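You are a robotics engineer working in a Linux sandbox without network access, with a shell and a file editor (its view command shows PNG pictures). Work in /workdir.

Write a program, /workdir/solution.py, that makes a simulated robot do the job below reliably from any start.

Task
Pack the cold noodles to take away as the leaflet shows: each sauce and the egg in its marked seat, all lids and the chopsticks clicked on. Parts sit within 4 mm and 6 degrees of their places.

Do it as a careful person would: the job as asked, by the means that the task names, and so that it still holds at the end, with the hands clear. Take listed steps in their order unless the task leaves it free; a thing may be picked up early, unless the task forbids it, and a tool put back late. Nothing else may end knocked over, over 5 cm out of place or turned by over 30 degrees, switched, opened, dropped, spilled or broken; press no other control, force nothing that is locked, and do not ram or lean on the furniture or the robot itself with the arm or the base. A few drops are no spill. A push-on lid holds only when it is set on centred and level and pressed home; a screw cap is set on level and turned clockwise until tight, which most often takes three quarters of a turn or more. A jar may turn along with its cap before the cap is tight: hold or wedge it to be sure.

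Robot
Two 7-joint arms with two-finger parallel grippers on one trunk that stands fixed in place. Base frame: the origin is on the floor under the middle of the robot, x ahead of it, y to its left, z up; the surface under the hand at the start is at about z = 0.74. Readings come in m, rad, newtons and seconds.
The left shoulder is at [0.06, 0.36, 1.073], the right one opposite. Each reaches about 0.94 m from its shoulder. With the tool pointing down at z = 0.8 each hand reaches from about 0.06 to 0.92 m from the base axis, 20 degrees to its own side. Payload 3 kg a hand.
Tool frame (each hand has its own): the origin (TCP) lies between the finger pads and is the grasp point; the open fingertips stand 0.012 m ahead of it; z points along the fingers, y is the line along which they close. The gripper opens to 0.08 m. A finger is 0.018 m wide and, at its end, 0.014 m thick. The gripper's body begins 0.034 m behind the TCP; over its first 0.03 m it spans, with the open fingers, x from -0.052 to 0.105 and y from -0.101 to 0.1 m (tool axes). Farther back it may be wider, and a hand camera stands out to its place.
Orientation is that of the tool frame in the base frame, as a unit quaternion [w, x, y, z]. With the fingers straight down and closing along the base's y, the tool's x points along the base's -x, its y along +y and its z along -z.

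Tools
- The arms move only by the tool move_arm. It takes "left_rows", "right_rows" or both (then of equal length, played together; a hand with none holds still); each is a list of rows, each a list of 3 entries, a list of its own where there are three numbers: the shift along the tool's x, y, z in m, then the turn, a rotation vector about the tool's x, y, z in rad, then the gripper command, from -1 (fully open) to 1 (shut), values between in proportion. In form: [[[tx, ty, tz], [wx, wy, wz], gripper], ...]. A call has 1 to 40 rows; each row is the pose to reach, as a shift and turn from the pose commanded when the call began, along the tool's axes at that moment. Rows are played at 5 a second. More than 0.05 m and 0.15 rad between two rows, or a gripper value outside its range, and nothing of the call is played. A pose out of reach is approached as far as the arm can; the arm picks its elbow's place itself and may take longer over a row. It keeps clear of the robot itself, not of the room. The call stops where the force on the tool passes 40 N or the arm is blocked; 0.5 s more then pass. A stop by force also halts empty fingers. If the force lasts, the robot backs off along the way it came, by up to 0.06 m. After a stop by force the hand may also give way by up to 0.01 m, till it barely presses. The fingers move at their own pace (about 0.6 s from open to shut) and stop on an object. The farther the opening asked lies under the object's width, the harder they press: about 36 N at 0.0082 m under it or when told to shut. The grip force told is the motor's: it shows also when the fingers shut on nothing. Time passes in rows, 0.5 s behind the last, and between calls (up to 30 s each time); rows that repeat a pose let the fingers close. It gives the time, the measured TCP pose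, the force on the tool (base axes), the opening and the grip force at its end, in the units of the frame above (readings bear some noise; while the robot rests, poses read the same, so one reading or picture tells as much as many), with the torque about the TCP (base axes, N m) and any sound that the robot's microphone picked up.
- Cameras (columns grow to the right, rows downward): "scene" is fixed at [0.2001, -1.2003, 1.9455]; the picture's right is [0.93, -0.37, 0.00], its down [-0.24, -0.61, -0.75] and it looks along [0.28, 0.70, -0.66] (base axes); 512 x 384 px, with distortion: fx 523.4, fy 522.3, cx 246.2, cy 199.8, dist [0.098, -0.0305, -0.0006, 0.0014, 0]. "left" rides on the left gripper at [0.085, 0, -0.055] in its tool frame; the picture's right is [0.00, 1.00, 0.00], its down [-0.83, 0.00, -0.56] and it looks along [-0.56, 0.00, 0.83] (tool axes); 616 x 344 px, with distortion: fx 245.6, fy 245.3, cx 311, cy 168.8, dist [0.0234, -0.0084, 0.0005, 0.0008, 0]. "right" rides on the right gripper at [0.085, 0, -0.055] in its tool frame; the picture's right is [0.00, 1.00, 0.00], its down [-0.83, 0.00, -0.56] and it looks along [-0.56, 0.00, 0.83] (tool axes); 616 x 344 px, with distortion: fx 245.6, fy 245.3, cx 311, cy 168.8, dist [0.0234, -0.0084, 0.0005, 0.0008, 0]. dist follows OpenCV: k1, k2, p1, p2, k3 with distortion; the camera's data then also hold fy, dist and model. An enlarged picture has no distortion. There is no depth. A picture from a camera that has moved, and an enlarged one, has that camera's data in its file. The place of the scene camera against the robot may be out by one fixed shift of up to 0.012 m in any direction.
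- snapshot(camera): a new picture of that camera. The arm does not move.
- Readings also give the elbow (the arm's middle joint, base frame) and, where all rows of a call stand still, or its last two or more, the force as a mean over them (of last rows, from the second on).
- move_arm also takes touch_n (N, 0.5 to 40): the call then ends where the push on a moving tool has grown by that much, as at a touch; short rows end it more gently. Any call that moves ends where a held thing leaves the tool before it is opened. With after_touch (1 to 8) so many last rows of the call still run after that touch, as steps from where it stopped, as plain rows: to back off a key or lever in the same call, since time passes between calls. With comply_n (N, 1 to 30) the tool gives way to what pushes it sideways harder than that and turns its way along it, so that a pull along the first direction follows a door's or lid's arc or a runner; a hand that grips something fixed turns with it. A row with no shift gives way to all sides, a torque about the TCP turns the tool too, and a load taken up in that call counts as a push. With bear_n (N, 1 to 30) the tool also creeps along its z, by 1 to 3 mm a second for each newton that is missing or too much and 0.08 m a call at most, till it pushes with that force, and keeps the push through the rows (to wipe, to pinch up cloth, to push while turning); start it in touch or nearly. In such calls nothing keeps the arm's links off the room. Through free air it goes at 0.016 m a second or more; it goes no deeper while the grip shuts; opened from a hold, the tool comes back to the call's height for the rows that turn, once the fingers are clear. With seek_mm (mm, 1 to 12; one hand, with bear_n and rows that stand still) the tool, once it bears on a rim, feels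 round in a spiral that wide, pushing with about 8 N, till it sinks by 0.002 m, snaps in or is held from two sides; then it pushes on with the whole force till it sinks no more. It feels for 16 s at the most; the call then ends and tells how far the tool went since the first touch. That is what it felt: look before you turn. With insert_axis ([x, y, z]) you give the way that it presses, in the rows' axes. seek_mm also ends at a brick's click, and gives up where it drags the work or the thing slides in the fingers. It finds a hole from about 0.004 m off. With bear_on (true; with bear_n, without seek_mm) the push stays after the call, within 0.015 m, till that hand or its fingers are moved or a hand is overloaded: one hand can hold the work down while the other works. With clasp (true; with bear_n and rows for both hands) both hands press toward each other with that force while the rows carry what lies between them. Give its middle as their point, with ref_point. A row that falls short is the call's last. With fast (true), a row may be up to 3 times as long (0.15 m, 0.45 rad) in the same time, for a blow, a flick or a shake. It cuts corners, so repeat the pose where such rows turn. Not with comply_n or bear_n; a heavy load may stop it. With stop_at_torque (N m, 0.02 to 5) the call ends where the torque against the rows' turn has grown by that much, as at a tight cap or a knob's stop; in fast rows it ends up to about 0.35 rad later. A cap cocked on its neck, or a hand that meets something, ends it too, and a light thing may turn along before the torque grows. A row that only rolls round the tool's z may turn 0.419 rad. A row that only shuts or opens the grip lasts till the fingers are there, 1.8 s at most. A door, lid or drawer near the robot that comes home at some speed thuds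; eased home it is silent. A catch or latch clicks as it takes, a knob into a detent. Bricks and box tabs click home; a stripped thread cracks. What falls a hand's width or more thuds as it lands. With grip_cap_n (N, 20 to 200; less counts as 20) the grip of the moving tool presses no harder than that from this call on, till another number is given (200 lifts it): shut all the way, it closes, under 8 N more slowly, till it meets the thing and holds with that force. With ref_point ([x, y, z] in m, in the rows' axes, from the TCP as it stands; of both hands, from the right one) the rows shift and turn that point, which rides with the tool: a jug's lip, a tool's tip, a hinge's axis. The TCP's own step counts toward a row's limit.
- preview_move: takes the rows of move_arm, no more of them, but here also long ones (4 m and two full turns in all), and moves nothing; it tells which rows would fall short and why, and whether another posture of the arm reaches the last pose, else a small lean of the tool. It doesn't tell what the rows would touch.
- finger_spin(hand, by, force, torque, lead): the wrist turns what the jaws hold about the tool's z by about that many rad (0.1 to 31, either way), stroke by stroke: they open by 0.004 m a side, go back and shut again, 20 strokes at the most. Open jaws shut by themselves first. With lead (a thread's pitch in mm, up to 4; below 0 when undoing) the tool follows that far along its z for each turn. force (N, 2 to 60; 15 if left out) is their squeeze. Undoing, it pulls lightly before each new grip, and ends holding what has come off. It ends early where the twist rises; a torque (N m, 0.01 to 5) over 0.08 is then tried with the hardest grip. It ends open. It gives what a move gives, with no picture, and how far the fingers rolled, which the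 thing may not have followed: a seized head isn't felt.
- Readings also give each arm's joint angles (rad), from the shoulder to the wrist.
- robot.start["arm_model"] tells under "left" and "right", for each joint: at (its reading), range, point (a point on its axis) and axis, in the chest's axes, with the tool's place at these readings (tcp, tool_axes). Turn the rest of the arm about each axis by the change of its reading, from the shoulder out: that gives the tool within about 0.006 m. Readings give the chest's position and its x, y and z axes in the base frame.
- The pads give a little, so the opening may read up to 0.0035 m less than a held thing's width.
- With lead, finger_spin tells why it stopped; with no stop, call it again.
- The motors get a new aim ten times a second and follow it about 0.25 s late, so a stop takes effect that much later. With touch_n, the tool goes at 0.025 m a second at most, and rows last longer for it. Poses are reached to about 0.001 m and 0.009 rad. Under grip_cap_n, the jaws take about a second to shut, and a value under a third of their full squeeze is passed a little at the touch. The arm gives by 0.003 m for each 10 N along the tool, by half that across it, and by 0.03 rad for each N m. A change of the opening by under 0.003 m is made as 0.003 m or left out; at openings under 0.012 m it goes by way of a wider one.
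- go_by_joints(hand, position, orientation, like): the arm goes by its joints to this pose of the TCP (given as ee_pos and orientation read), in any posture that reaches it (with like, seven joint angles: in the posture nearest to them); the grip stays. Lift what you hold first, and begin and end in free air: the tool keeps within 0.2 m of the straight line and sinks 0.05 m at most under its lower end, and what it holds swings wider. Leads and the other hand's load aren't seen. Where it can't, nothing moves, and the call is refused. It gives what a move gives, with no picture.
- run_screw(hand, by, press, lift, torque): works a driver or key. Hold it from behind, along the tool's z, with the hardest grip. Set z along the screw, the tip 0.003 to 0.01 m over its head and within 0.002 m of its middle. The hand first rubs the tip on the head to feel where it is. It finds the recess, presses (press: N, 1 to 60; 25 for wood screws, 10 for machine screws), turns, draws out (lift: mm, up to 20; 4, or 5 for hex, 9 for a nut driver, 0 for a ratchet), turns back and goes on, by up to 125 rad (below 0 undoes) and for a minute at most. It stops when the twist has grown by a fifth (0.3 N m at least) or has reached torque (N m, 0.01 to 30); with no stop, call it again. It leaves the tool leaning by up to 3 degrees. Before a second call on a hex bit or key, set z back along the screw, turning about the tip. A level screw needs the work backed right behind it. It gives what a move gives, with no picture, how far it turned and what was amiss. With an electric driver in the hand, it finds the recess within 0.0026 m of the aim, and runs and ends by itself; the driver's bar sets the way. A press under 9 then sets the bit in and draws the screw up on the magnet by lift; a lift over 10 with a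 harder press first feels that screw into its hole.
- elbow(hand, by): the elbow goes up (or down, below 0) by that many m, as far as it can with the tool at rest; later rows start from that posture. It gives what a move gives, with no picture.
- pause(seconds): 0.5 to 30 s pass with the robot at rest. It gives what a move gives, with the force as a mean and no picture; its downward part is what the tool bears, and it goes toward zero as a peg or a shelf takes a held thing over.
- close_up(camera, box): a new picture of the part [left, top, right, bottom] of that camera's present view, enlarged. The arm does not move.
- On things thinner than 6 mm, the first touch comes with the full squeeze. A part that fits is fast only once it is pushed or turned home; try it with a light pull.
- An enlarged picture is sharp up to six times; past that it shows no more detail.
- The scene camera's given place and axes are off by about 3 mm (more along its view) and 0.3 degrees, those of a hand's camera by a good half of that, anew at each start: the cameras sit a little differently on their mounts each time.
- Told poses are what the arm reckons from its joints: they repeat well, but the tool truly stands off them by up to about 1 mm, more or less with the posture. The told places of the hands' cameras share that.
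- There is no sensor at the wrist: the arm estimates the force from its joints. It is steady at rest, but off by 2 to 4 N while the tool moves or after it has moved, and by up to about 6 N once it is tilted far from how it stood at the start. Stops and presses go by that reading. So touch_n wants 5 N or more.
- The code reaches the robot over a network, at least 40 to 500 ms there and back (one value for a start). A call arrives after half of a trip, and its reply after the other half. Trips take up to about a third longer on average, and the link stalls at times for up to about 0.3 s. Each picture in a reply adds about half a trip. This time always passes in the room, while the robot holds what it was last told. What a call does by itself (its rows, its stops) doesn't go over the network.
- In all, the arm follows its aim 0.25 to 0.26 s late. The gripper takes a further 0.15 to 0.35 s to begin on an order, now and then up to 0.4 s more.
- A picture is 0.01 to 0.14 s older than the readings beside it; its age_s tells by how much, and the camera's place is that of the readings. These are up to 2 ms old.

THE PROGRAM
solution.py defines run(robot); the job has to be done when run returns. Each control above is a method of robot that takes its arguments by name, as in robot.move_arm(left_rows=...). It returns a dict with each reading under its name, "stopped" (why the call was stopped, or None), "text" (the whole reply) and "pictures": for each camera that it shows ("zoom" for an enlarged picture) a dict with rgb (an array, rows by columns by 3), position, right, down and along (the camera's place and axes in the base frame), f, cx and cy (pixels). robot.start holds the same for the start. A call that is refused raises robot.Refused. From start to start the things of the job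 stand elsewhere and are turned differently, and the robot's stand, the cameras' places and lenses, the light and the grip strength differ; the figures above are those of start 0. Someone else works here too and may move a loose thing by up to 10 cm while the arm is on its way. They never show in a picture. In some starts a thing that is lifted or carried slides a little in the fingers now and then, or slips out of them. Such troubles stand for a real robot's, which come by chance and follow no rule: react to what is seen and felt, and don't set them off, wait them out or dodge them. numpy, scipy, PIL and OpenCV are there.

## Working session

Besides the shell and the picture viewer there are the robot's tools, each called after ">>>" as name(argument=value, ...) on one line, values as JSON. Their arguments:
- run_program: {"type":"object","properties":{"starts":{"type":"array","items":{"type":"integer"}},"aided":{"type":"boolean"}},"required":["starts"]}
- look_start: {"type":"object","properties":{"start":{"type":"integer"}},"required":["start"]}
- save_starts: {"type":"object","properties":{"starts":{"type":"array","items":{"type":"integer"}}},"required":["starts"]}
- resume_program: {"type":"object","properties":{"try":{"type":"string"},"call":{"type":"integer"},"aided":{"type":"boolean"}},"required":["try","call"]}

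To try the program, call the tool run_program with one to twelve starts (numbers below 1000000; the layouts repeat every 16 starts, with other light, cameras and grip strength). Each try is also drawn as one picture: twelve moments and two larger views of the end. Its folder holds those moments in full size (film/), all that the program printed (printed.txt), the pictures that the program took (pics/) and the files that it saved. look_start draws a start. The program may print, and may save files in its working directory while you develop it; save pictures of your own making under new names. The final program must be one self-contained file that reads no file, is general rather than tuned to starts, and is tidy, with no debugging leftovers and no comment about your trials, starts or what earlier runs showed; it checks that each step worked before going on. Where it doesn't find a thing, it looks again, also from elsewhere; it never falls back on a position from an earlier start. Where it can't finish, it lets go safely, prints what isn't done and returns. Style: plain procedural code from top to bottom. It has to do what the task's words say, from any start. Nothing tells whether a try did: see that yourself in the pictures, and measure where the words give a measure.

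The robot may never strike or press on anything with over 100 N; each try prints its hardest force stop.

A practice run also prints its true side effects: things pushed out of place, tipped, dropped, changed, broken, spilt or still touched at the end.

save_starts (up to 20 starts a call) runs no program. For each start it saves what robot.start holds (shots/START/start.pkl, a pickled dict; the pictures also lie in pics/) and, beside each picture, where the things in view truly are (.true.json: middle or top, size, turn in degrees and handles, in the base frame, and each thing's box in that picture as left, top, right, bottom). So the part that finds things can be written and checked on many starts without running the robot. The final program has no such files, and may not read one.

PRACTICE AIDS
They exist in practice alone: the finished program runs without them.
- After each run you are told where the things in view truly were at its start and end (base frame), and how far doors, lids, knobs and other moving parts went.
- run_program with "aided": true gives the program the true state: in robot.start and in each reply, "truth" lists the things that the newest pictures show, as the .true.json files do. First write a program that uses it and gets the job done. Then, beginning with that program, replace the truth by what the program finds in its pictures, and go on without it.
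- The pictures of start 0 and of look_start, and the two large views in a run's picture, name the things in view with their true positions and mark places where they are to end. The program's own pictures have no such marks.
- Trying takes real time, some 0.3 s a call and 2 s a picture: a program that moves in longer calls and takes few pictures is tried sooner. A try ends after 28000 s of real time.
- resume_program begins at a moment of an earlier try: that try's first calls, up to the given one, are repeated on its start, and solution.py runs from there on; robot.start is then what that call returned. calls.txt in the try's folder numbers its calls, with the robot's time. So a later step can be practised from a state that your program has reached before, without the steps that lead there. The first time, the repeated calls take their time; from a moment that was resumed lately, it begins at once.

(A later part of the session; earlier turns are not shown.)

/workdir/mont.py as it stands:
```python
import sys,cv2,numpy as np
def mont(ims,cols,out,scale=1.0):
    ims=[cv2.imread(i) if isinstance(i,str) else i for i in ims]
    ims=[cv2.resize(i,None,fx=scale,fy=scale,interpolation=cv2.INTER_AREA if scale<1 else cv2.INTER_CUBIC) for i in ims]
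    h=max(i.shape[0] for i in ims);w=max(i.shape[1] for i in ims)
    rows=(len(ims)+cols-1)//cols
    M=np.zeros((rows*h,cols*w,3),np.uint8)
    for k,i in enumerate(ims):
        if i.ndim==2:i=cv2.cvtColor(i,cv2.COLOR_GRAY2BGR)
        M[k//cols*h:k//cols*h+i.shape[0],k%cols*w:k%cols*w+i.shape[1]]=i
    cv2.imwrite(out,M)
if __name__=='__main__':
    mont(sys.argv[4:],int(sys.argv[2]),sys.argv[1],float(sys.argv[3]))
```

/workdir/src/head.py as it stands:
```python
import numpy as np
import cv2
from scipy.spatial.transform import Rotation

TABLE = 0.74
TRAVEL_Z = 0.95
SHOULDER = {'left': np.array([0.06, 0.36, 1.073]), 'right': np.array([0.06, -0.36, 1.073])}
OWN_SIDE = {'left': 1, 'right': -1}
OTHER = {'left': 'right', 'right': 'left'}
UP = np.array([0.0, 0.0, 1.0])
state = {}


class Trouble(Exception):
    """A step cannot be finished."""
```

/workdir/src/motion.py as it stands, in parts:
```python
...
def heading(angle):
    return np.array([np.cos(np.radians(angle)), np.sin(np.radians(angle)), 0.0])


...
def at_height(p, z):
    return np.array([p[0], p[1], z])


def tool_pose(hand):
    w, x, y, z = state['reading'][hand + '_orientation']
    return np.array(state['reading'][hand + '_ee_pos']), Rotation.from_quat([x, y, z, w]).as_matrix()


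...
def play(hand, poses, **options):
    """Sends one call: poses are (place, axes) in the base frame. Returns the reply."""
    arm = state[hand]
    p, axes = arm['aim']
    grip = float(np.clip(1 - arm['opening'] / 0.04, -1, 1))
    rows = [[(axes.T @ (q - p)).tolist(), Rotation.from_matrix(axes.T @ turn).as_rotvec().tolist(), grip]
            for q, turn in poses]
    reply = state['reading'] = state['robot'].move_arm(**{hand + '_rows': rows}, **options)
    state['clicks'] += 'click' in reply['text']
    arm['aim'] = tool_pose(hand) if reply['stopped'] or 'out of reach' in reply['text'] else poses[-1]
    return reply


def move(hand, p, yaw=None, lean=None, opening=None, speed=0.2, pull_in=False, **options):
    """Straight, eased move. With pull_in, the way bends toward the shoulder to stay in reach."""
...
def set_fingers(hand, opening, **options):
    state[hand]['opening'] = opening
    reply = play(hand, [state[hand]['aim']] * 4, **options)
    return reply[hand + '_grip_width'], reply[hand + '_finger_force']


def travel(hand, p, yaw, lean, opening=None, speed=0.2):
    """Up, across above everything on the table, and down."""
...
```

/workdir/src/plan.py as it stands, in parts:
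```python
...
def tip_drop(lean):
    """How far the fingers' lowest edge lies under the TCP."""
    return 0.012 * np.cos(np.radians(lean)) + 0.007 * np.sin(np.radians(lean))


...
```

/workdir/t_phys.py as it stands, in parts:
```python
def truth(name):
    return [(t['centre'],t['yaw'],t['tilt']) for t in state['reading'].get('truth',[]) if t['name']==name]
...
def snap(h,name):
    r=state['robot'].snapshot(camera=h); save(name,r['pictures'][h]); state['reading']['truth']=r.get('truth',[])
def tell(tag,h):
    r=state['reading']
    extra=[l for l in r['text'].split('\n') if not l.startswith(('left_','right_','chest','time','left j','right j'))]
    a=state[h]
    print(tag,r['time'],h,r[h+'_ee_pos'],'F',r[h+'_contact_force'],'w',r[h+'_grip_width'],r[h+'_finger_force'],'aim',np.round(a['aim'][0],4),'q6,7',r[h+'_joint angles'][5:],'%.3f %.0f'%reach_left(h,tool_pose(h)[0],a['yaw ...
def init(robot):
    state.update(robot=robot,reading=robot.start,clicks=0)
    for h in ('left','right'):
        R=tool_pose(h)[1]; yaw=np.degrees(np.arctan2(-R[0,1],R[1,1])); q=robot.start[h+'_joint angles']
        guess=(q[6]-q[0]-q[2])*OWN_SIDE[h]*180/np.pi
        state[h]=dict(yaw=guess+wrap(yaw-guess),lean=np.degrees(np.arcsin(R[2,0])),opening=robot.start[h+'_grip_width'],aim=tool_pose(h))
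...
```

>>> resume_program(try="runs/006_start0", call=54, aided=true)

```text
start 0: the program ran to its end; ended at 175 s after 78 calls; force stops 0; side effects: none; picture: runs/007_start0/film.png
truly, at the start (base frame, m): takeaway bowl middle [0.752, 0.051, 0.771], turned -103.0 degrees; sauce insert middle [0.695, 0.259, 0.748], turned -88.0 degrees; chilli oil cup middle [0.787, -0.208, 0.755], turned -102.0 degrees; vinegar cup middle [0.694, -0.293, 0.755], turned -62.0 degrees; sesame paste cup middle [0.729, -0.102, 0.755], turned -100.0 degrees; tea egg middle [0.804, -0.086, 0.771], turned -90.0 degrees; cup lid middle [0.595, -0.081, 0.744], turned -89.0 degrees; cup lid middle [0.59, -0.163, 0.744], turned -81.0 degrees; cup lid middle [0.611, -0.277, 0.744], turned -118.0 degrees; dome lid middle [0.872, 0.302, 0.775], turned -85.0 degrees; chopstick pack middle [0.593, 0.057, 0.757], turned -105.0 degrees; chopstick rest middle [0.592, 0.052, 0.746], turned -105.0 degrees; egg stand middle [0.804, -0.086, 0.747], turned -90.0 degrees
truly, at the end (base frame, m): takeaway bowl middle [0.753, 0.052, 0.771], turned -103.0 degrees; sauce insert middle [0.754, 0.053, 0.8], turned -103.0 degrees; chilli oil cup middle [0.789, 0.074, 0.811], turned -89.0 degrees; vinegar cup middle [0.694, -0.293, 0.755], turned -62.0 degrees; sesame paste cup middle [0.729, -0.102, 0.755], turned -100.0 degrees; tea egg middle [0.719, 0.031, 0.823], turned -78.0 degrees; cup lid middle [0.595, -0.081, 0.744], turned -89.0 degrees; cup lid middle [0.789, 0.074, 0.826], turned -47.0 degrees; cup lid middle [0.611, -0.277, 0.744], turned -118.0 degrees; dome lid middle [0.752, 0.052, 0.832], turned -103.0 degrees; chopstick pack middle [0.593, 0.057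, 0.757], turned -105.0 degrees; egg stand middle [0.804, -0.086, 0.747], turned -90.0 degrees; chopstick rest middle [0.592, 0.052, 0.746], turned -105.0 degrees; leaflet middle [1.083, 0.092, 0.873], turned -88.0 degrees
et 151.1 left [0.7381, 0.0546, 0.8707] F [-2.3, -0.4, 9.9] w 0.0313 20.9 aim [0.7384 0.0551 0.8654] q6,7 [0.597, -2.655] 0.113 45 []
set 152.1 left [0.7381, 0.0547, 0.8707] F [-1.4, -2.0, 12.3] w 0.0313 21.5 aim [0.7384 0.0551 0.8634] q6,7 [0.592, -2.653] 0.113 45 []
set 153.1 left [0.7383, 0.0546, 0.8706] F [-1.8, -1.4, 14.6] w 0.0313 21.4 aim [0.7384 0.0551 0.8614] q6,7 [0.588, -2.651] 0.112 45 []
open 156.5 left [0.7378, 0.0548, 0.8709] F [-0.4, -1.8, 0.3] w 0.0452 0.1 aim [0.7384 0.0551 0.8674] q6,7 [0.592, -2.651] 0.113 45 ['heard: snap']
[([0.752, 0.052, 0.832], -103.0, 0)]
press 160.9 left [0.7516, 0.052, 0.8692] F [-1.6, -0.3, 0.7] w 0.0452 0.1 aim [0.752  0.052  0.8684] q6,7 [0.63, -2.667] 0.099 44 []
press 161.9 left [0.7516, 0.0519, 0.8692] F [-2.0, 0.3, 3.3] w 0.0452 0.1 aim [0.752  0.052  0.8674] q6,7 [0.63, -2.667] 0.099 44 []
press 162.9 left [0.7516, 0.0519, 0.8691] F [-2.6, 0.4, 5.0] w 0.0452 0.1 aim [0.752  0.052  0.8664] q6,7 [0.63, -2.667] 0.099 44 []
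press 163.8 left [0.7517, 0.0519, 0.8691] F [-3.3, 0.9, 6.4] w 0.0452 0.0 aim [0.752  0.052  0.8654] q6,7 [0.63, -2.667] 0.099 44 []
press 164.8 left [0.7517, 0.0519, 0.869] F [-3.8, 1.2, 7.9] w 0.0452 0.0 aim [0.752  0.052  0.8644] q6,7 [0.628, -2.667] 0.099 44 []
press 165.8 left [0.7517, 0.0519, 0.869] F [-4.5, 1.5, 9.6] w 0.0452 0.2 aim [0.752  0.052  0.8634] q6,7 [0.628, -2.665] 0.099 44 []
press 166.8 left [0.7517, 0.0519, 0.869] F [-5.1, 1.9, 11.1] w 0.0452 0.1 aim [0.752  0.052  0.8624] q6,7 [0.628, -2.665] 0.099 44 []
press 167.7 left [0.7518, 0.0518, 0.869] F [-5.6, 2.2, 12.6] w 0.0452 0.0 aim [0.752  0.052  0.8614] q6,7 [0.628, -2.665] 0.099 44 []
press 168.7 left [0.7518, 0.0518, 0.8689] F [-6.4, 2.6, 14.3] w 0.0452 0.0 aim [0.752  0.052  0.8604] q6,7 [0.628, -2.665] 0.099 44 []
press 169.7 left [0.7518, 0.0518, 0.8689] F [-3.9, 1.7, 15.4] w 0.0452 0.1 aim [0.752  0.052  0.8594] q6,7 [0.623, -2.663] 0.099 44 []
press 170.7 left [0.7518, 0.0518, 0.8689] F [-4.3, 2.0, 16.9] w 0.0452 0.1 aim [0.752  0.052  0.8584] q6,7 [0.623, -2.663] 0.099 44 []
press 171.7 left [0.7519, 0.0518, 0.8689] F [-4.9, 2.3, 18.5] w 0.0452 0.0 aim [0.752  0.052  0.8574] q6,7 [0.621, -2.663] 0.099 44 []
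press 172.6 left [0.7519, 0.0517, 0.8689] F [-5.6, 2.6, 20.0] w 0.0452 0.1 aim [0.752  0.052  0.8564] q6,7 [0.621, -2.663] 0.099 44 []
press 173.6 left [0.7519, 0.0517, 0.8688] F [-6.1, 3.0, 21.7] w 0.0452 0.1 aim [0.752  0.052  0.8554] q6,7 [0.621, -2.663] 0.099 44 []
[([0.752, 0.052, 0.832], -103.0, 0)]
```

```bash
cd /workdir/runs/007_start0; head -42 printed.txt | cut -c1-200; python3 - <<'E'
import sys; sys.path.insert(0,'/workdir')
from mont import *
mont([cv2.imread(a+'.png') for a in 'e0 e1 e2 e3 d0 d1 d2 d3 d4'.split()],3,'/workdir/v/b.png',1)
E
```

```text
small 87.9 right [0.7874, 0.0745, 0.854] F [-0.6, -1.7, 0.6] w 0.0 24.8 aim [0.7881 0.0739 0.8537] q6,7 [0.763, -2.971] 0.021 27 []
small 88.8 right [0.7881, 0.0739, 0.8542] F [-0.6, -0.9, 0.4] w 0.0 25.2 aim [0.7884 0.0741 0.8537] q6,7 [0.766, -2.972] 0.021 27 []
small 89.8 right [0.7875, 0.0744, 0.8543] F [-1.6, -1.3, -0.7] w 0.0 25.0 aim [0.7877 0.0742 0.8537] q6,7 [0.763, -2.969] 0.021 27 []
small 90.8 right [0.7885, 0.075, 0.8541] F [-1.3, -1.4, -2.1] w 0.0 25.5 aim [0.7888 0.0746 0.8537] q6,7 [0.77, -2.974] 0.020 27 []
small 91.8 right [0.7875, 0.0736, 0.8538] F [-1.2, -0.1, -0.6] w 0.0 25.1 aim [0.7876 0.0732 0.8537] q6,7 [0.763, -2.971] 0.022 27 []
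small 92.7 right [0.7875, 0.0737, 0.8538] F [-1.1, -0.2, -0.6] w 0.0 25.0 aim [0.7876 0.074  0.8537] q6,7 [0.763, -2.971] 0.022 27 []
small 93.7 right [0.7867, 0.0741, 0.8538] F [0.0, 0.4, 0.0] w 0.0 25.1 aim [0.7866 0.0739 0.8537] q6,7 [0.759, -2.969] 0.022 27 []
small 94.7 right [0.7867, 0.0741, 0.8537] F [0.0, 0.4, 0.0] w 0.0 25.4 aim [0.7873 0.0736 0.8537] q6,7 [0.759, -2.969] 0.022 27 []
press 96.3 right [0.7875, 0.0743, 0.8449] F [-1.5, -1.0, 3.3] w 0.0 25.4 aim [0.788  0.074  0.8437] q6,7 [0.754, -2.969] 0.021 27 ['heard: snap']
press 97.2 right [0.7875, 0.0744, 0.8448] F [-1.5, -0.9, 4.8] w 0.0 25.5 aim [0.788  0.074  0.8427] q6,7 [0.752, -2.969] 0.021 27 []
press 98.2 right [0.7876, 0.0745, 0.8448] F [-1.8, -1.2, 6.3] w 0.0 25.6 aim [0.788  0.074  0.8417] q6,7 [0.752, -2.969] 0.020 27 []
press 99.2 right [0.7876, 0.0746, 0.8448] F [-1.6, -0.9, 6.3] w 0.0 25.5 aim [0.788  0.074  0.8407] q6,7 [0.752, -2.969] 0.020 27 []
press 100.2 right [0.7879, 0.0748, 0.8447] F [-1.9, -0.9, 7.9] w 0.0 25.3 aim [0.788  0.074  0.8397] q6,7 [0.754, -2.971] 0.020 27 []
press 101.2 right [0.7879, 0.0746, 0.8445] F [-2.7, -1.7, 8.6] w 0.0 25.2 aim [0.788  0.074  0.8387] q6,7 [0.752, -2.971] 0.020 27 []
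press 102.1 right [0.788, 0.0745, 0.8445] F [-2.0, -0.6, 9.4] w 0.0 25.5 aim [0.788  0.074  0.8377] q6,7 [0.75, -2.971] 0.020 27 []
press 103.1 right [0.7882, 0.0744, 0.8444] F [-2.1, -0.7, 10.6] w 0.0 24.8 aim [0.788  0.074  0.8367] q6,7 [0.749, -2.971] 0.020 27 []
press 104.1 right [0.7887, 0.0746, 0.8446] F [-2.3, -0.9, 12.1] w 0.0 25.1 aim [0.788  0.074  0.8357] q6,7 [0.749, -2.971] 0.019 27 []
press 105.1 right [0.7886, 0.0747, 0.8445] F [-1.3, -1.2, 13.3] w 0.0 25.1 aim [0.788  0.074  0.8347] q6,7 [0.747, -2.969] 0.020 27 []
press 106.0 right [0.7887, 0.0748, 0.8445] F [-1.5, -1.4, 14.5] w 0.0 25.4 aim [0.788  0.074  0.8337] q6,7 [0.745, -2.969] 0.019 27 []
press 107.0 right [0.7888, 0.0749, 0.8444] F [-2.0, -1.6, 15.9] w 0.0 24.9 aim [0.788  0.074  0.8327] q6,7 [0.745, -2.969] 0.019 27 []
[([0.595, -0.081, 0.744], -89.0, 0), ([0.789, 0.074, 0.826], -47.0, 0), ([0.611, -0.277, 0.744], -118.0, 0)] [([0.789, 0.074, 0.811], -89.0, 0)]
hover 112.8 right [0.8033, -0.0861, 0.8236] F [0.4, -1.2, 0.2] w 0.06 0.0 aim [ 0.804 -0.086  0.822] q6,7 [0.515, -2.843] 0.075 29 []
down 115.0 right [0.8037, -0.0857, 0.775] F [-0.1, 0.7, 4.2] w 0.06 0.1 aim [ 0.804 -0.086  0.772] q6,7 [0.463, -2.836] 0.066 29 []
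grip 116.9 right [0.8039, -0.0855, 0.7747] F [0.1, -0.7, 3.9] w 0.0394 8.5 aim [ 0.804 -0.086  0.772] q6,7 [0.457, -2.841] 0.066 29 []
over 121.9 right [0.7178, 0.0315, 0.845] F [-0.3, -1.1, -0.6] w 0.0394 7.9 aim [0.7184 0.0307 0.844 ] q6,7 [0.485, -2.824] 0.104 27 []
[([0.718, 0.032, 0.841], -78.0, 1)]
set 124.2 right [0.7187, 0.0314, 0.8266] F [-0.6, 0.7, 3.6] w 0.0394 7.7 aim [0.7184 0.0307 0.824 ] q6,7 [0.461, -2.815] 0.101 27 []
open 126.0 right [0.7188, 0.0313, 0.8246] F [-1.3, 0.6, -0.2] w 0.0503 0.1 aim [0.7184 0.0307 0.824 ] q6,7 [0.457, -2.813] 0.101 27 []
[([0.719, 0.032, 0.823], -78.0, 0)]
hover 137.2 left [0.8577, 0.3009, 0.8544] F [0.0, -0.7, 2.1] w 0.0558 0.0 aim [0.8581 0.3008 0.8534] q6,7 [0.703, -2.798] 0.056 41 []
down 139.1 left [0.8577, 0.3009, 0.8134] F [-2.0, -0.4, 1.3] w 0.0558 0.1 aim [0.8581 0.3008 0.8134] q6,7 [0.656, -2.787] 0.052 41 []
grip 141.1 left [0.8577, 0.3008, 0.8139] F [-2.1, -0.3, 0.7] w 0.0313 21.7 aim [0.8581 0.3008 0.8134] q6,7 [0.658, -2.787] 0.052 41 []
over 146.1 left [0.7376, 0.0555, 0.8874] F [-1.1, -0.8, 1.7] w 0.0313 21.5 aim [0.7384 0.0551 0.8874] q6,7 [0.62, -2.663] 0.114 45 []
[([0.752, 0.052, 0.848], -103.0, 0)]
set 148.2 left [0.7375, 0.0544, 0.8713] F [-1.0, -1.4, 1.5] w 0.0313 21.4 aim [0.7384 0.0551 0.8714] q6,7 [0.595, -2.653] 0.113 45 []
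set 149.2 left [0.7376, 0.0545, 0.8709] F [-0.8, -1.4, 2.9] w 0.0313 21.6 aim [0.7384 0.0551 0.8694] q6,7 [0.595, -2.653] 0.113 45 []
set 150.2 left [0.7377, 0.0545, 0.8708] F [-1.6, -0.9, 6.7] w 0.0313 22.0 aim [0.7384 0.0551 0.8674] q6,7 [0.597, -2.655] 0.113 45 []
set 151.1 left [0.7381, 0.0546, 0.8707] F [-2.3, -0.4, 9.9] w 0.0313 20.9 aim [0.7384 0.0551 0.8654] q6,7 [0.597, -2.655] 0.113 45 []
set 152.1 left [0.7381, 0.0547, 0.8707] F [-1.4, -2.0, 12.3] w 0.0313 21.5 aim [0.7384 0.0551 0.8634] q6,7 [0.592, -2.653] 0.113 45 []
set 153.1 left [0.7383, 0.0546, 0.8706] F [-1.8, -1.4, 14.6] w 0.0313 21.4 aim [0.7384 0.0551 0.8614] q6,7 [0.588, -2.651] 0.112 45 []
open 156.5 left [0.7378, 0.0548, 0.8709] F [-0.4, -1.8, 0.3] w 0.0452 0.1 aim [0.7384 0.0551 0.8674] q6,7 [0.592, -2.651] 0.113 45 ['heard: snap']
[([0.752, 0.052, 0.832], -103.0, 0)]
```

View /workdir/v/b.png

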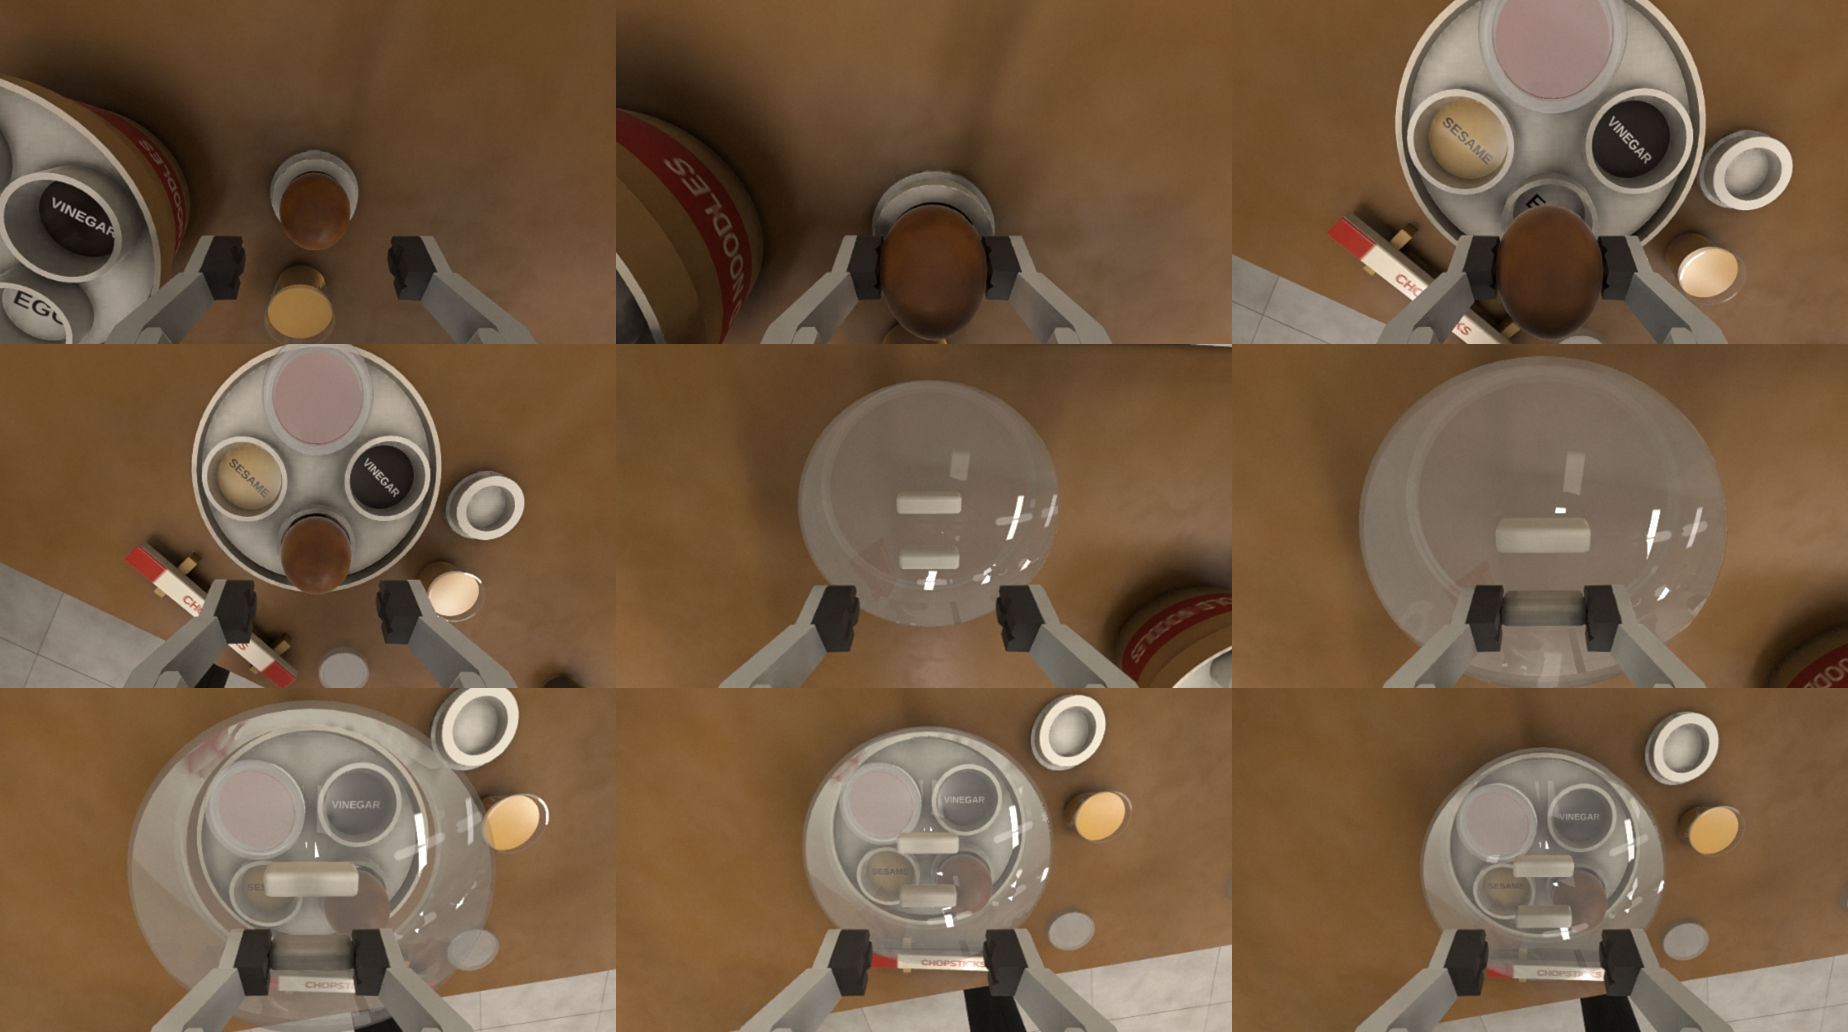

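```bash
cd /workdir; sed -i "s/state\['clicks'\] += 'click' in reply\['text'\]/state['clicks'] += 'snap' in reply['text'] or 'click' in reply['text']/" src/motion.py; tail -1 runs/007_start0/calls.txt; cat > t1.py <<'E'
def run(robot):
    init(robot)
    h='left'; lean=15
    c=np.array([0.593,0.057,0.7535+tip_drop(lean)])-0.072*heading(-105)
    travel(h,c+0.04*UP,75,lean,0.04); tell('hover',h); snap(h,'p0')
    move(h,c,speed=0.05); tell('down',h)
    set_fingers(h,0.015); tell('grip',h); snap(h,'p1')
    s=np.array([0.752,0.052,0.855+0.0015+tip_drop(lean)])-0.072*heading(-103)
    travel(h,s+0.02*UP,77,lean); tell('over',h); snap(h,'p2'); print(truth('chopstick pack'))
    for k in range(7):
        move(h,s+(0.012-0.002*k)*UP,speed=0.015); tell('set',h)
    snap(h,'p3'); print(truth('chopstick pack'))
    set_fingers(h,0.03); tell('open',h)
    move(h,s+0.05*UP); snap(h,'p4'); print(truth('chopstick pack'))
    s=np.array([0.752,0.052,0.865+tip_drop(lean)])
    travel(h,s+0.03*UP,-193,lean,0.04)
    n=state['clicks']
    for k in range(14):
        move(h,s+(0.012-0.002*k)*UP,speed=0.015); tell('press',h)
        if state['clicks']>n or state['reading']['stopped']: break
    move(h,s+0.05*UP); snap(h,'p5'); print(truth('chopstick pack'))
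E
cat src/head.py src/motion.py src/plan.py t_phys.py t1.py > solution.py
```

```text
132 174.8 s snapshot
```

>>> resume_program(try="runs/007_start0", call=132, aided=true)

```text
start 0: the program ran to its end; ended at 237 s after 43 calls; force stops 0; side effects: none; picture: runs/008_start0/film.png
truly, at the start (base frame, m): takeaway bowl middle [0.752, 0.051, 0.771], turned -103.0 degrees; sauce insert middle [0.695, 0.259, 0.748], turned -88.0 degrees; chilli oil cup middle [0.787, -0.208, 0.755], turned -102.0 degrees; vinegar cup middle [0.694, -0.293, 0.755], turned -62.0 degrees; sesame paste cup middle [0.729, -0.102, 0.755], turned -100.0 degrees; tea egg middle [0.804, -0.086, 0.771], turned -90.0 degrees; cup lid middle [0.595, -0.081, 0.744], turned -89.0 degrees; cup lid middle [0.59, -0.163, 0.744], turned -81.0 degrees; cup lid middle [0.611, -0.277, 0.744], turned -118.0 degrees; dome lid middle [0.872, 0.302, 0.775], turned -85.0 degrees; chopstick pack middle [0.593, 0.057, 0.757], turned -105.0 degrees; chopstick rest middle [0.592, 0.052, 0.746], turned -105.0 degrees; egg stand middle [0.804, -0.086, 0.747], turned -90.0 degrees
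truly, at the end (base frame, m): takeaway bowl middle [0.76, 0.045, 0.771], turned -104.0 degrees; sauce insert middle [0.761, 0.046, 0.8], turned -104.0 degrees; chilli oil cup middle [0.796, 0.068, 0.811], turned -90.0 degrees; vinegar cup middle [0.694, -0.293, 0.755], turned -62.0 degrees; sesame paste cup middle [0.729, -0.102, 0.755], turned -100.0 degrees; tea egg middle [0.726, 0.025, 0.823], turned -79.0 degrees; cup lid middle [0.595, -0.081, 0.744], turned -89.0 degrees; cup lid middle [0.795, 0.068, 0.826], turned -47.0 degrees; cup lid middle [0.611, -0.277, 0.744], turned -118.0 degrees; dome lid middle [0.759, 0.045, 0.832], turned -103.0 degrees; chopstick pack middle [0.765, 0.046, 0.865], turned -103.0 degrees; egg stand middle [0.804, -0.086, 0.747], turned -90.0 degrees; chopstick rest middle [0.592, 0.052, 0.746], turned -106.0 degrees; leaflet middle [1.083, 0.092, 0.873], turned -88.0 degrees
0.7688, 0.1227, 0.8761] F [-1.0, 1.8, 3.1] w 0.019 17.2 aim [0.7682 0.1222 0.8739] q6,7 [1.054, 1.337] 0.062 36 []
set 203.3 left [0.769, 0.1228, 0.8739] F [-1.1, 2.1, 3.5] w 0.019 17.7 aim [0.7682 0.1222 0.8719] q6,7 [1.051, 1.337] 0.062 36 []
set 204.3 left [0.7686, 0.1229, 0.8722] F [-0.6, 1.8, 3.3] w 0.019 17.0 aim [0.7682 0.1222 0.8699] q6,7 [1.049, 1.335] 0.062 36 []
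[([0.752, 0.052, 0.874], -103.0, 9)]
open 206.2 left [0.7688, 0.1228, 0.8715] F [-0.7, 1.2, 0.8] w 0.0301 0.2 aim [0.7682 0.1222 0.8699] q6,7 [1.044, 1.339] 0.062 36 []
[([0.762, 0.049, 0.865], -102.0, 90)]
press 223.0 left [0.7523, 0.0533, 0.8916] F [-0.2, 0.8, -0.2] w 0.0401 0.1 aim [0.752  0.052  0.8904] q6,7 [0.663, -2.69] 0.100 44 []
press 224.0 left [0.7524, 0.0531, 0.8896] F [-0.2, 1.6, 0.5] w 0.0401 0.0 aim [0.752  0.052  0.8884] q6,7 [0.66, -2.688] 0.100 44 []
press 224.9 left [0.7522, 0.0532, 0.8871] F [-0.7, 1.0, 0.2] w 0.0401 0.0 aim [0.752  0.052  0.8864] q6,7 [0.656, -2.686] 0.100 44 []
press 225.9 left [0.7523, 0.0532, 0.8862] F [-0.9, 1.6, 2.7] w 0.0401 0.0 aim [0.752  0.052  0.8844] q6,7 [0.654, -2.684] 0.100 44 []
press 226.9 left [0.7523, 0.0531, 0.8859] F [-1.4, 1.9, 6.0] w 0.0401 0.1 aim [0.752  0.052  0.8824] q6,7 [0.651, -2.684] 0.100 44 []
press 227.9 left [0.7525, 0.0529, 0.8858] F [-1.4, 1.9, 7.5] w 0.0401 0.0 aim [0.752  0.052  0.8804] q6,7 [0.651, -2.683] 0.099 44 []
press 228.8 left [0.7527, 0.0527, 0.8856] F [-1.5, 2.2, 9.9] w 0.0401 0.1 aim [0.752  0.052  0.8784] q6,7 [0.648, -2.683] 0.099 44 []
press 229.8 left [0.7532, 0.0524, 0.8855] F [-2.5, 3.0, 12.6] w 0.0401 0.0 aim [0.752  0.052  0.8764] q6,7 [0.646, -2.681] 0.098 44 []
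press 230.8 left [0.7536, 0.052, 0.8855] F [-2.0, 2.9, 15.1] w 0.0401 0.0 aim [0.752  0.052  0.8744] q6,7 [0.642, -2.679] 0.098 44 []
press 231.8 left [0.7541, 0.0516, 0.8854] F [-2.6, 2.8, 18.4] w 0.0401 0.0 aim [0.752  0.052  0.8724] q6,7 [0.641, -2.677] 0.097 44 []
press 232.8 left [0.7541, 0.0516, 0.8853] F [-3.1, 1.6, 20.6] w 0.0401 0.0 aim [0.752  0.052  0.8704] q6,7 [0.635, -2.676] 0.097 44 []
press 233.7 left [0.7538, 0.0515, 0.8852] F [-2.6, 2.9, 23.6] w 0.0401 0.1 aim [0.752  0.052  0.8684] q6,7 [0.632, -2.674] 0.098 44 []
press 234.7 left [0.7551, 0.0511, 0.8854] F [-3.8, 1.8, 26.4] w 0.0401 0.0 aim [0.752  0.052  0.8664] q6,7 [0.63, -2.674] 0.096 44 []
press 235.7 left [0.7552, 0.051, 0.8853] F [-3.4, 1.6, 27.5] w 0.0401 0.0 aim [0.752  0.052  0.8644] q6,7 [0.628, -2.672] 0.096 44 []
[([0.765, 0.046, 0.865], -103.0, 90)]
```

```bash
cd /workdir/runs/008_start0; cat printed.txt | cut -c1-200 | head -12; python3 - <<'E'
import sys; sys.path.insert(0,'/workdir')
from mont import *
mont([cv2.imread(a+'.png') for a in 'p0 p1 p2 p3 p4 p5'.split()],3,'/workdir/v/b.png',1)
E
```

```text
hover 188.7 left [0.6135, 0.1282, 0.8124] F [-4.0, 1.6, 11.4] w 0.0403 0.2 aim [0.6116 0.1265 0.8069] q6,7 [0.611, 1.147] 0.204 45 []
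down 190.6 left [0.6126, 0.128, 0.7682] F [-2.2, 0.0, 0.9] w 0.0403 0.0 aim [0.6116 0.1265 0.7669] q6,7 [0.588, 1.121] 0.197 48 []
grip 192.3 left [0.6126, 0.1281, 0.7681] F [-2.0, -0.2, 0.8] w 0.019 17.6 aim [0.6116 0.1265 0.7669] q6,7 [0.588, 1.121] 0.197 48 []
over 197.0 left [0.7688, 0.1226, 0.8909] F [-0.4, 1.1, 0.1] w 0.019 17.7 aim [0.7682 0.1222 0.8899] q6,7 [1.073, 1.347] 0.062 36 []
[([0.752, 0.051, 0.88], -103.0, 0)]
set 198.5 left [0.7688, 0.123, 0.8832] F [-1.0, 1.5, 0.9] w 0.019 17.4 aim [0.7682 0.1222 0.8819] q6,7 [1.063, 1.344] 0.062 36 []
set 199.4 left [0.7691, 0.1227, 0.8822] F [-1.5, 1.4, 2.9] w 0.019 17.4 aim [0.7682 0.1222 0.8799] q6,7 [1.063, 1.34] 0.062 36 []
set 200.4 left [0.7689, 0.1229, 0.8795] F [-1.2, 2.0, 3.1] w 0.019 17.8 aim [0.7682 0.1222 0.8779] q6,7 [1.059, 1.34] 0.062 36 []
set 201.4 left [0.769, 0.1227, 0.8778] F [-1.2, 1.9, 3.1] w 0.019 17.6 aim [0.7682 0.1222 0.8759] q6,7 [1.056, 1.339] 0.062 36 []
set 202.4 left [0.7688, 0.1227, 0.8761] F [-1.0, 1.8, 3.1] w 0.019 17.2 aim [0.7682 0.1222 0.8739] q6,7 [1.054, 1.337] 0.062 36 []
set 203.3 left [0.769, 0.1228, 0.8739] F [-1.1, 2.1, 3.5] w 0.019 17.7 aim [0.7682 0.1222 0.8719] q6,7 [1.051, 1.337] 0.062 36 []
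set 204.3 left [0.7686, 0.1229, 0.8722] F [-0.6, 1.8, 3.3] w 0.019 17.0 aim [0.7682 0.1222 0.8699] q6,7 [1.049, 1.335] 0.062 36 []
```

View /workdir/v/b.png

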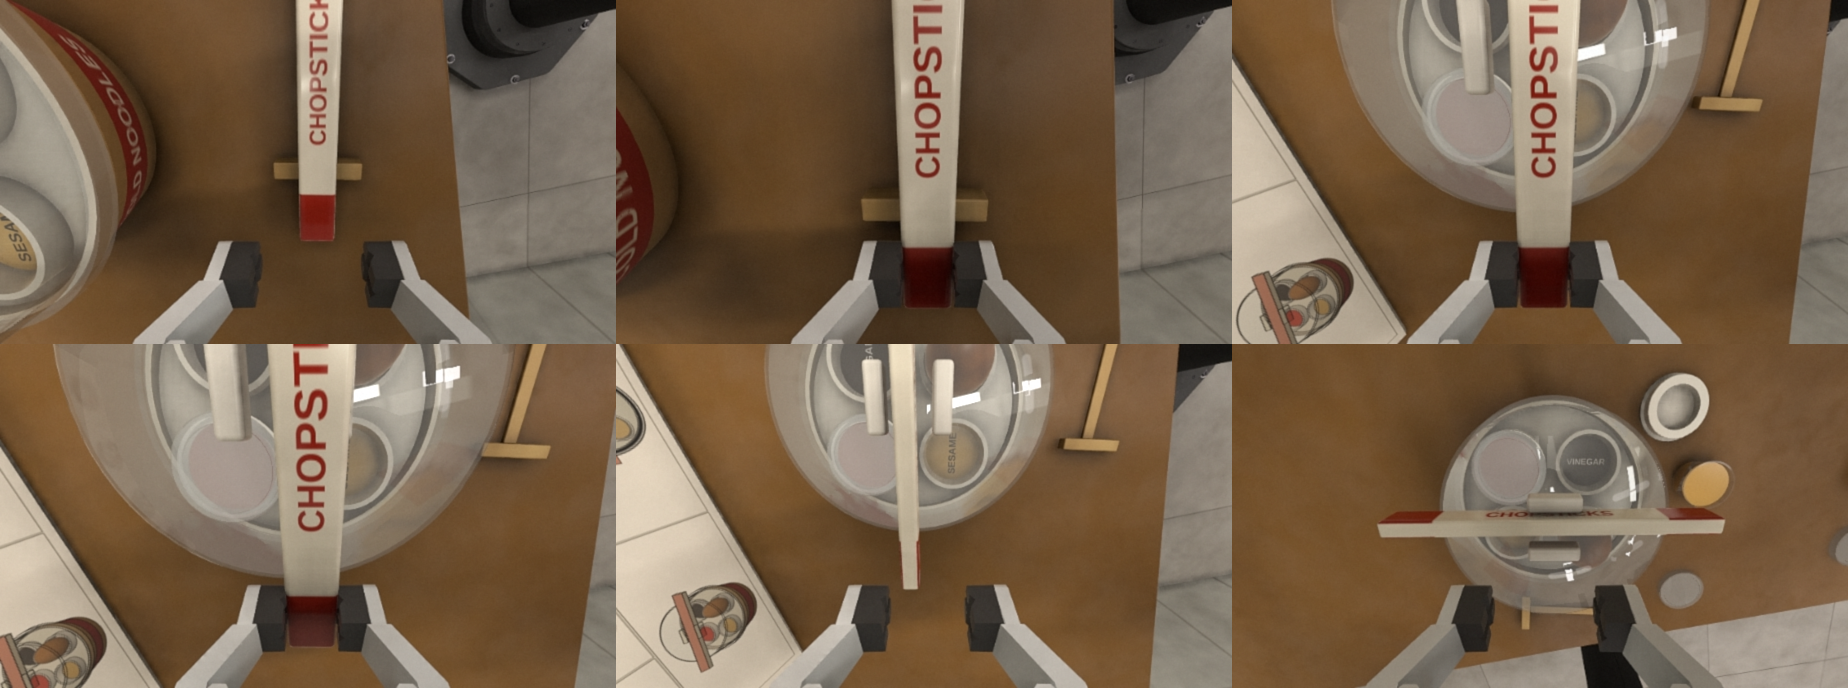

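```bash
cd /workdir; sed -n 36,46p runs/006_start0/calls.txt; cat > t1.py <<'E'
def run(robot):
    init(robot)
    h='right'; lean=20
    state[h]['yaw']=212; state[h]['opening']=0.049
    for off in (0.004,0.003,0.002,0.001,0):
        snap(h,'a'); cup=np.array(truth('chilli oil cup')[0][0]); lid=np.array([l[0] for l in truth('cup lid') if l[0][2]>0.8][0])
        p=tool_pose(h)[0]; state[h]['aim']=tool_pose(h)
        s=p+(cup+[0,0,0.015]-lid)+off*heading(32)
        print('OFF',off,cup,lid)
        move(h,s+0.012*UP); move(h,s-0.001*UP,speed=0.015); tell('set',h)
        set_fingers(h,0.058); tell('open',h)
        move(h,s+0.04*UP); snap(h,'l%d'%(off*1000)); print(truth('cup lid'),truth('chilli oil cup'))
        if state['clicks']: break
        top=at_height(cup,0.830+tip_drop(lean))
        set_fingers(h,0); move(h,top+0.008*UP); move(h,top-0.007*UP,speed=0.015); tell('press',h)
        move(h,s+0.04*UP,opening=0.062); snap(h,'m%d'%(off*1000)); print(truth('cup lid'),truth('chilli oil cup'))
        if state['clicks']: break
        lid=np.array([l[0] for l in truth('cup lid') if l[0][2]>0.8][0])
        move(h,lid+(tip_drop(lean)-0.003)*UP,speed=0.04); set_fingers(h,0.049); move(h,s+0.02*UP)
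E
cat src/head.py src/motion.py src/plan.py t_phys.py t1.py > solution.py
```

```text
36 61.2 s snapshot
37 63.1 s move_arm
38 64.8 s move_arm
39 64.9 s snapshot
40 66.8 s move_arm
41 69.4 s move_arm
42 70.9 s move_arm
43 71.0 s snapshot
44 73.2 s move_arm
45 74.2 s move_arm
46 75.2 s move_arm
```

>>> resume_program(try="runs/006_start0", call=43, aided=true)

```text
start 0: the program ran to its end; ended at 117 s after 39 calls; force stops 0; side effects: none; picture: runs/009_start0/film.png
truly, at the start (base frame, m): takeaway bowl middle [0.752, 0.051, 0.771], turned -103.0 degrees; sauce insert middle [0.695, 0.259, 0.748], turned -88.0 degrees; chilli oil cup middle [0.787, -0.208, 0.755], turned -102.0 degrees; vinegar cup middle [0.694, -0.293, 0.755], turned -62.0 degrees; sesame paste cup middle [0.729, -0.102, 0.755], turned -100.0 degrees; tea egg middle [0.804, -0.086, 0.771], turned -90.0 degrees; cup lid middle [0.595, -0.081, 0.744], turned -89.0 degrees; cup lid middle [0.59, -0.163, 0.744], turned -81.0 degrees; cup lid middle [0.611, -0.277, 0.744], turned -118.0 degrees; dome lid middle [0.872, 0.302, 0.775], turned -85.0 degrees; chopstick pack middle [0.593, 0.057, 0.757], turned -105.0 degrees; chopstick rest middle [0.592, 0.052, 0.746], turned -105.0 degrees; egg stand middle [0.804, -0.086, 0.747], turned -90.0 degrees
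truly, at the end (base frame, m): takeaway bowl middle [0.752, 0.052, 0.771], turned -103.0 degrees; sauce insert middle [0.754, 0.052, 0.8], turned -103.0 degrees; chilli oil cup middle [0.791, 0.074, 0.811], turned -89.0 degrees; vinegar cup middle [0.694, -0.293, 0.755], turned -62.0 degrees; sesame paste cup middle [0.729, -0.102, 0.755], turned -100.0 degrees; tea egg middle [0.804, -0.086, 0.771], turned -90.0 degrees; cup lid middle [0.595, -0.081, 0.744], turned -89.0 degrees; cup lid middle [0.791, 0.074, 0.826], turned -48.0 degrees; cup lid middle [0.611, -0.277, 0.744], turned -118.0 degrees; dome lid middle [0.872, 0.302, 0.775], turned -85.0 degrees; chopstick pack middle [0.593, 0.057, 0.757], turned -105.0 degrees; egg stand middle [0.804, -0.086, 0.747], turned -90.0 degrees; chopstick rest middle [0.592, 0.052, 0.746], turned -105.0 degrees; leaflet middle [1.083, 0.092, 0.873], turned -88.0 degrees
OFF 0.004 [0.79  0.075 0.811] [0.787 0.074 0.845]
set 74.0 right [0.794, 0.0775, 0.8386] F [0.7, 1.6, 3.5] w 0.0512 8.5 aim [0.7936 0.0772 0.836 ] q6,7 [0.766, -2.991] 0.014 27 []
open 76.4 right [0.7939, 0.0775, 0.8388] F [0.6, -0.1, -0.3] w 0.0581 0.1 aim [0.7936 0.0772 0.836 ] q6,7 [0.77, -2.991] 0.015 27 []
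[([0.595, -0.081, 0.744], -89.0, 0), ([0.794, 0.077, 0.828], -49.0, 11), ([0.611, -0.277, 0.744], -118.0, 0)] [([0.79, 0.075, 0.811], -90.0, 0)]
press 82.8 right [0.7911, 0.075, 0.8486] F [-2.4, -1.1, 16.6] w 0.0 25.9 aim [0.79   0.075  0.8367] q6,7 [0.744, -2.978] 0.019 27 []
[([0.595, -0.081, 0.744], -89.0, 0), ([0.795, 0.078, 0.828], -49.0, 11), ([0.611, -0.277, 0.744], -118.0, 0)] [([0.791, 0.075, 0.811], -90.0, 0)]
OFF 0.003 [0.79  0.076 0.811] [0.793 0.077 0.846]
set 91.7 right [0.7937, 0.0779, 0.8381] F [-2.0, -0.5, 3.9] w 0.051 8.0 aim [0.7929 0.0777 0.8354] q6,7 [0.763, -2.988] 0.014 27 []
open 93.4 right [0.7935, 0.0775, 0.8356] F [-1.0, -0.6, -0.7] w 0.058 0.2 aim [0.7929 0.0777 0.8354] q6,7 [0.759, -2.986] 0.015 27 []
[([0.595, -0.081, 0.744], -89.0, 0), ([0.793, 0.077, 0.828], -47.0, 7), ([0.611, -0.277, 0.744], -118.0, 0)] [([0.79, 0.076, 0.811], -91.0, 0)]
press 99.5 right [0.7908, 0.0763, 0.8476] F [-5.5, -2.0, 14.0] w 0.0 28.5 aim [0.79   0.076  0.8367] q6,7 [0.742, -2.976] 0.019 27 []
[([0.595, -0.081, 0.744], -89.0, 0), ([0.793, 0.077, 0.828], -47.0, 7), ([0.611, -0.277, 0.744], -118.0, 0)] [([0.791, 0.076, 0.811], -91.0, 0)]
OFF 0.002 [0.791 0.075 0.811] [0.793 0.078 0.846]
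set 108.0 right [0.7929, 0.0751, 0.8368] F [-0.1, -1.1, 1.1] w 0.0512 7.0 aim [0.7928 0.0756 0.8349] q6,7 [0.754, -2.986] 0.016 27 []
open 109.6 right [0.7929, 0.0753, 0.8358] F [-0.5, -0.5, -1.7] w 0.0581 0.1 aim [0.7928 0.0756 0.8349] q6,7 [0.752, -2.986] 0.016 27 []
[([0.595, -0.081, 0.744], -89.0, 0), ([0.791, 0.074, 0.826], -48.0, 0), ([0.611, -0.277, 0.744], -118.0, 0)] [([0.791, 0.074, 0.811], -89.0, 0)]
press 116.2 right [0.7917, 0.0753, 0.8445] F [0.5, -1.1, 9.4] w 0.0 25.7 aim [0.791  0.075  0.8367] q6,7 [0.757, -2.983] 0.018 27 []
[([0.595, -0.081, 0.744], -89.0, 0), ([0.791, 0.074, 0.826], -48.0, 0), ([0.611, -0.277, 0.744], -118.0, 0)] [([0.791, 0.074, 0.811], -89.0, 0)]
```

```bash
cd /workdir; tail -9 runs/009_start0/calls.txt; cat > t1.py <<'E'
def run(robot):
    init(robot)
    h='right'; lean=20
    state[h]['yaw']=212; state[h]['opening']=0.058
    top=np.array([0.791,0.074,0.8305+tip_drop(lean)])
    set_fingers(h,0); move(h,top+0.008*UP); tell('above',h)
    for k in list(range(-2,12))+list(range(12,-4,-2)):
        move(h,top-0.001*k*UP,speed=0.015); tell('press',h)
        state['reading']=robot.pause(seconds=1); 
        if 'heard' in state['reading']['text']: tell('pause',h)
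    print(state['reading'].keys())
E
cat src/head.py src/motion.py src/plan.py t_phys.py t1.py > solution.py
```

```text
74 108.0 s move_arm
75 109.6 s move_arm
76 110.8 s move_arm
77 110.9 s snapshot
78 113.3 s move_arm
79 114.2 s move_arm
80 116.2 s move_arm
81 117.2 s move_arm
82 117.3 s snapshot
```

>>> resume_program(try="runs/009_start0", call=77, aided=true)

```text
start 0: the program ran to its end; ended at 171 s after 46 calls; force stops 0; side effects: none; picture: runs/010_start0/film.png
truly, at the start (base frame, m): takeaway bowl middle [0.752, 0.051, 0.771], turned -103.0 degrees; sauce insert middle [0.695, 0.259, 0.748], turned -88.0 degrees; chilli oil cup middle [0.787, -0.208, 0.755], turned -102.0 degrees; vinegar cup middle [0.694, -0.293, 0.755], turned -62.0 degrees; sesame paste cup middle [0.729, -0.102, 0.755], turned -100.0 degrees; tea egg middle [0.804, -0.086, 0.771], turned -90.0 degrees; cup lid middle [0.595, -0.081, 0.744], turned -89.0 degrees; cup lid middle [0.59, -0.163, 0.744], turned -81.0 degrees; cup lid middle [0.611, -0.277, 0.744], turned -118.0 degrees; dome lid middle [0.872, 0.302, 0.775], turned -85.0 degrees; chopstick pack middle [0.593, 0.057, 0.757], turned -105.0 degrees; chopstick rest middle [0.592, 0.052, 0.746], turned -105.0 degrees; egg stand middle [0.804, -0.086, 0.747], turned -90.0 degrees
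truly, at the end (base frame, m): takeaway bowl middle [0.753, 0.052, 0.771], turned -103.0 degrees; sauce insert middle [0.754, 0.052, 0.8], turned -103.0 degrees; chilli oil cup middle [0.791, 0.074, 0.811], turned -90.0 degrees; vinegar cup middle [0.694, -0.293, 0.755], turned -62.0 degrees; sesame paste cup middle [0.729, -0.102, 0.755], turned -100.0 degrees; tea egg middle [0.804, -0.086, 0.771], turned -90.0 degrees; cup lid middle [0.595, -0.081, 0.744], turned -89.0 degrees; cup lid middle [0.791, 0.074, 0.826], turned -47.0 degrees; cup lid middle [0.611, -0.277, 0.744], turned -118.0 degrees; dome lid middle [0.872, 0.302, 0.775], turned -85.0 degrees; chopstick pack middle [0.593, 0.057, 0.757], turned -105.0 degrees; egg stand middle [0.804, -0.086, 0.747], turned -90.0 degrees; chopstick rest middle [0.592, 0.052, 0.746], turned -105.0 degrees; leaflet middle [1.083, 0.092, 0.873], turned -88.0 degrees
 w 0.0 25.7 aim [0.791  0.074  0.8402] q6,7 [0.75, -2.985] 0.020 27 []
press 133.4 right [0.7907, 0.0747, 0.8446] F [-0.5, -1.1, 5.9] w 0.0 25.7 aim [0.791  0.074  0.8392] q6,7 [0.754, -2.985] 0.020 27 []
press 136.0 right [0.791, 0.0746, 0.8446] F [-0.9, -1.3, 9.1] w 0.0 25.5 aim [0.791  0.074  0.8382] q6,7 [0.754, -2.986] 0.020 27 []
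press 138.5 right [0.7911, 0.0748, 0.8446] F [-0.2, -0.8, 9.1] w 0.0 25.3 aim [0.791  0.074  0.8372] q6,7 [0.754, -2.986] 0.019 27 []
press 141.1 right [0.7909, 0.0748, 0.8445] F [0.9, 0.2, 9.6] w 0.0 25.6 aim [0.791  0.074  0.8362] q6,7 [0.749, -2.985] 0.020 27 []
press 143.6 right [0.7912, 0.0748, 0.8445] F [-0.7, -0.6, 10.7] w 0.0 26.0 aim [0.791  0.074  0.8352] q6,7 [0.75, -2.986] 0.019 27 []
press 146.2 right [0.7911, 0.0748, 0.8444] F [-0.2, -1.0, 12.0] w 0.0 25.6 aim [0.791  0.074  0.8342] q6,7 [0.749, -2.985] 0.019 27 []
press 148.7 right [0.7911, 0.075, 0.8443] F [-0.3, -1.2, 13.2] w 0.0 25.9 aim [0.791  0.074  0.8332] q6,7 [0.747, -2.983] 0.019 27 []
press 151.2 right [0.7917, 0.0752, 0.8442] F [-2.2, -1.2, 14.2] w 0.0 25.9 aim [0.791  0.074  0.8322] q6,7 [0.75, -2.986] 0.019 27 []
press 153.8 right [0.7914, 0.0752, 0.8443] F [-0.9, -1.0, 12.5] w 0.0 25.8 aim [0.791  0.074  0.8342] q6,7 [0.75, -2.985] 0.019 27 []
press 156.3 right [0.7913, 0.0752, 0.8444] F [0.5, -0.4, 9.1] w 0.0 25.8 aim [0.791  0.074  0.8362] q6,7 [0.752, -2.985] 0.019 27 []
press 158.9 right [0.7913, 0.075, 0.8446] F [0.1, 0.2, 6.7] w 0.0 26.2 aim [0.791  0.074  0.8382] q6,7 [0.756, -2.986] 0.019 27 []
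press 161.4 right [0.791, 0.0744, 0.8449] F [1.2, 0.4, 4.2] w 0.0 25.9 aim [0.791  0.074  0.8402] q6,7 [0.754, -2.986] 0.020 27 []
press 164.0 right [0.7911, 0.0742, 0.845] F [1.0, -0.4, 3.1] w 0.0 26.0 aim [0.791  0.074  0.8422] q6,7 [0.757, -2.986] 0.020 27 []
press 166.5 right [0.791, 0.0742, 0.8452] F [1.0, -0.3, 0.0] w 0.0 26.0 aim [0.791  0.074  0.8442] q6,7 [0.759, -2.986] 0.020 27 []
press 169.1 right [0.7907, 0.0742, 0.8473] F [1.0, 0.0, -2.2] w 0.0 25.9 aim [0.791  0.074  0.8462] q6,7 [0.759, -2.985] 0.020 27 []
dict_keys(['stopped', 'text', 'time', 'left_ee_pos', 'left_orientation', 'left_contact_force', 'left_mean force', 'left_moment', 'left_grip_width', 'left_finger_force', 'left_joint angles', 'left_elbow', 'right_ee_pos', 'right_orientation', 'right_contact_force', 'right_mean force', 'right_moment', 'right_grip_width', 'right_finger_force', 'right_joint angles', 'right_elbow', 'chest position', 'chest axes', 'truth', 'pictures'])
```

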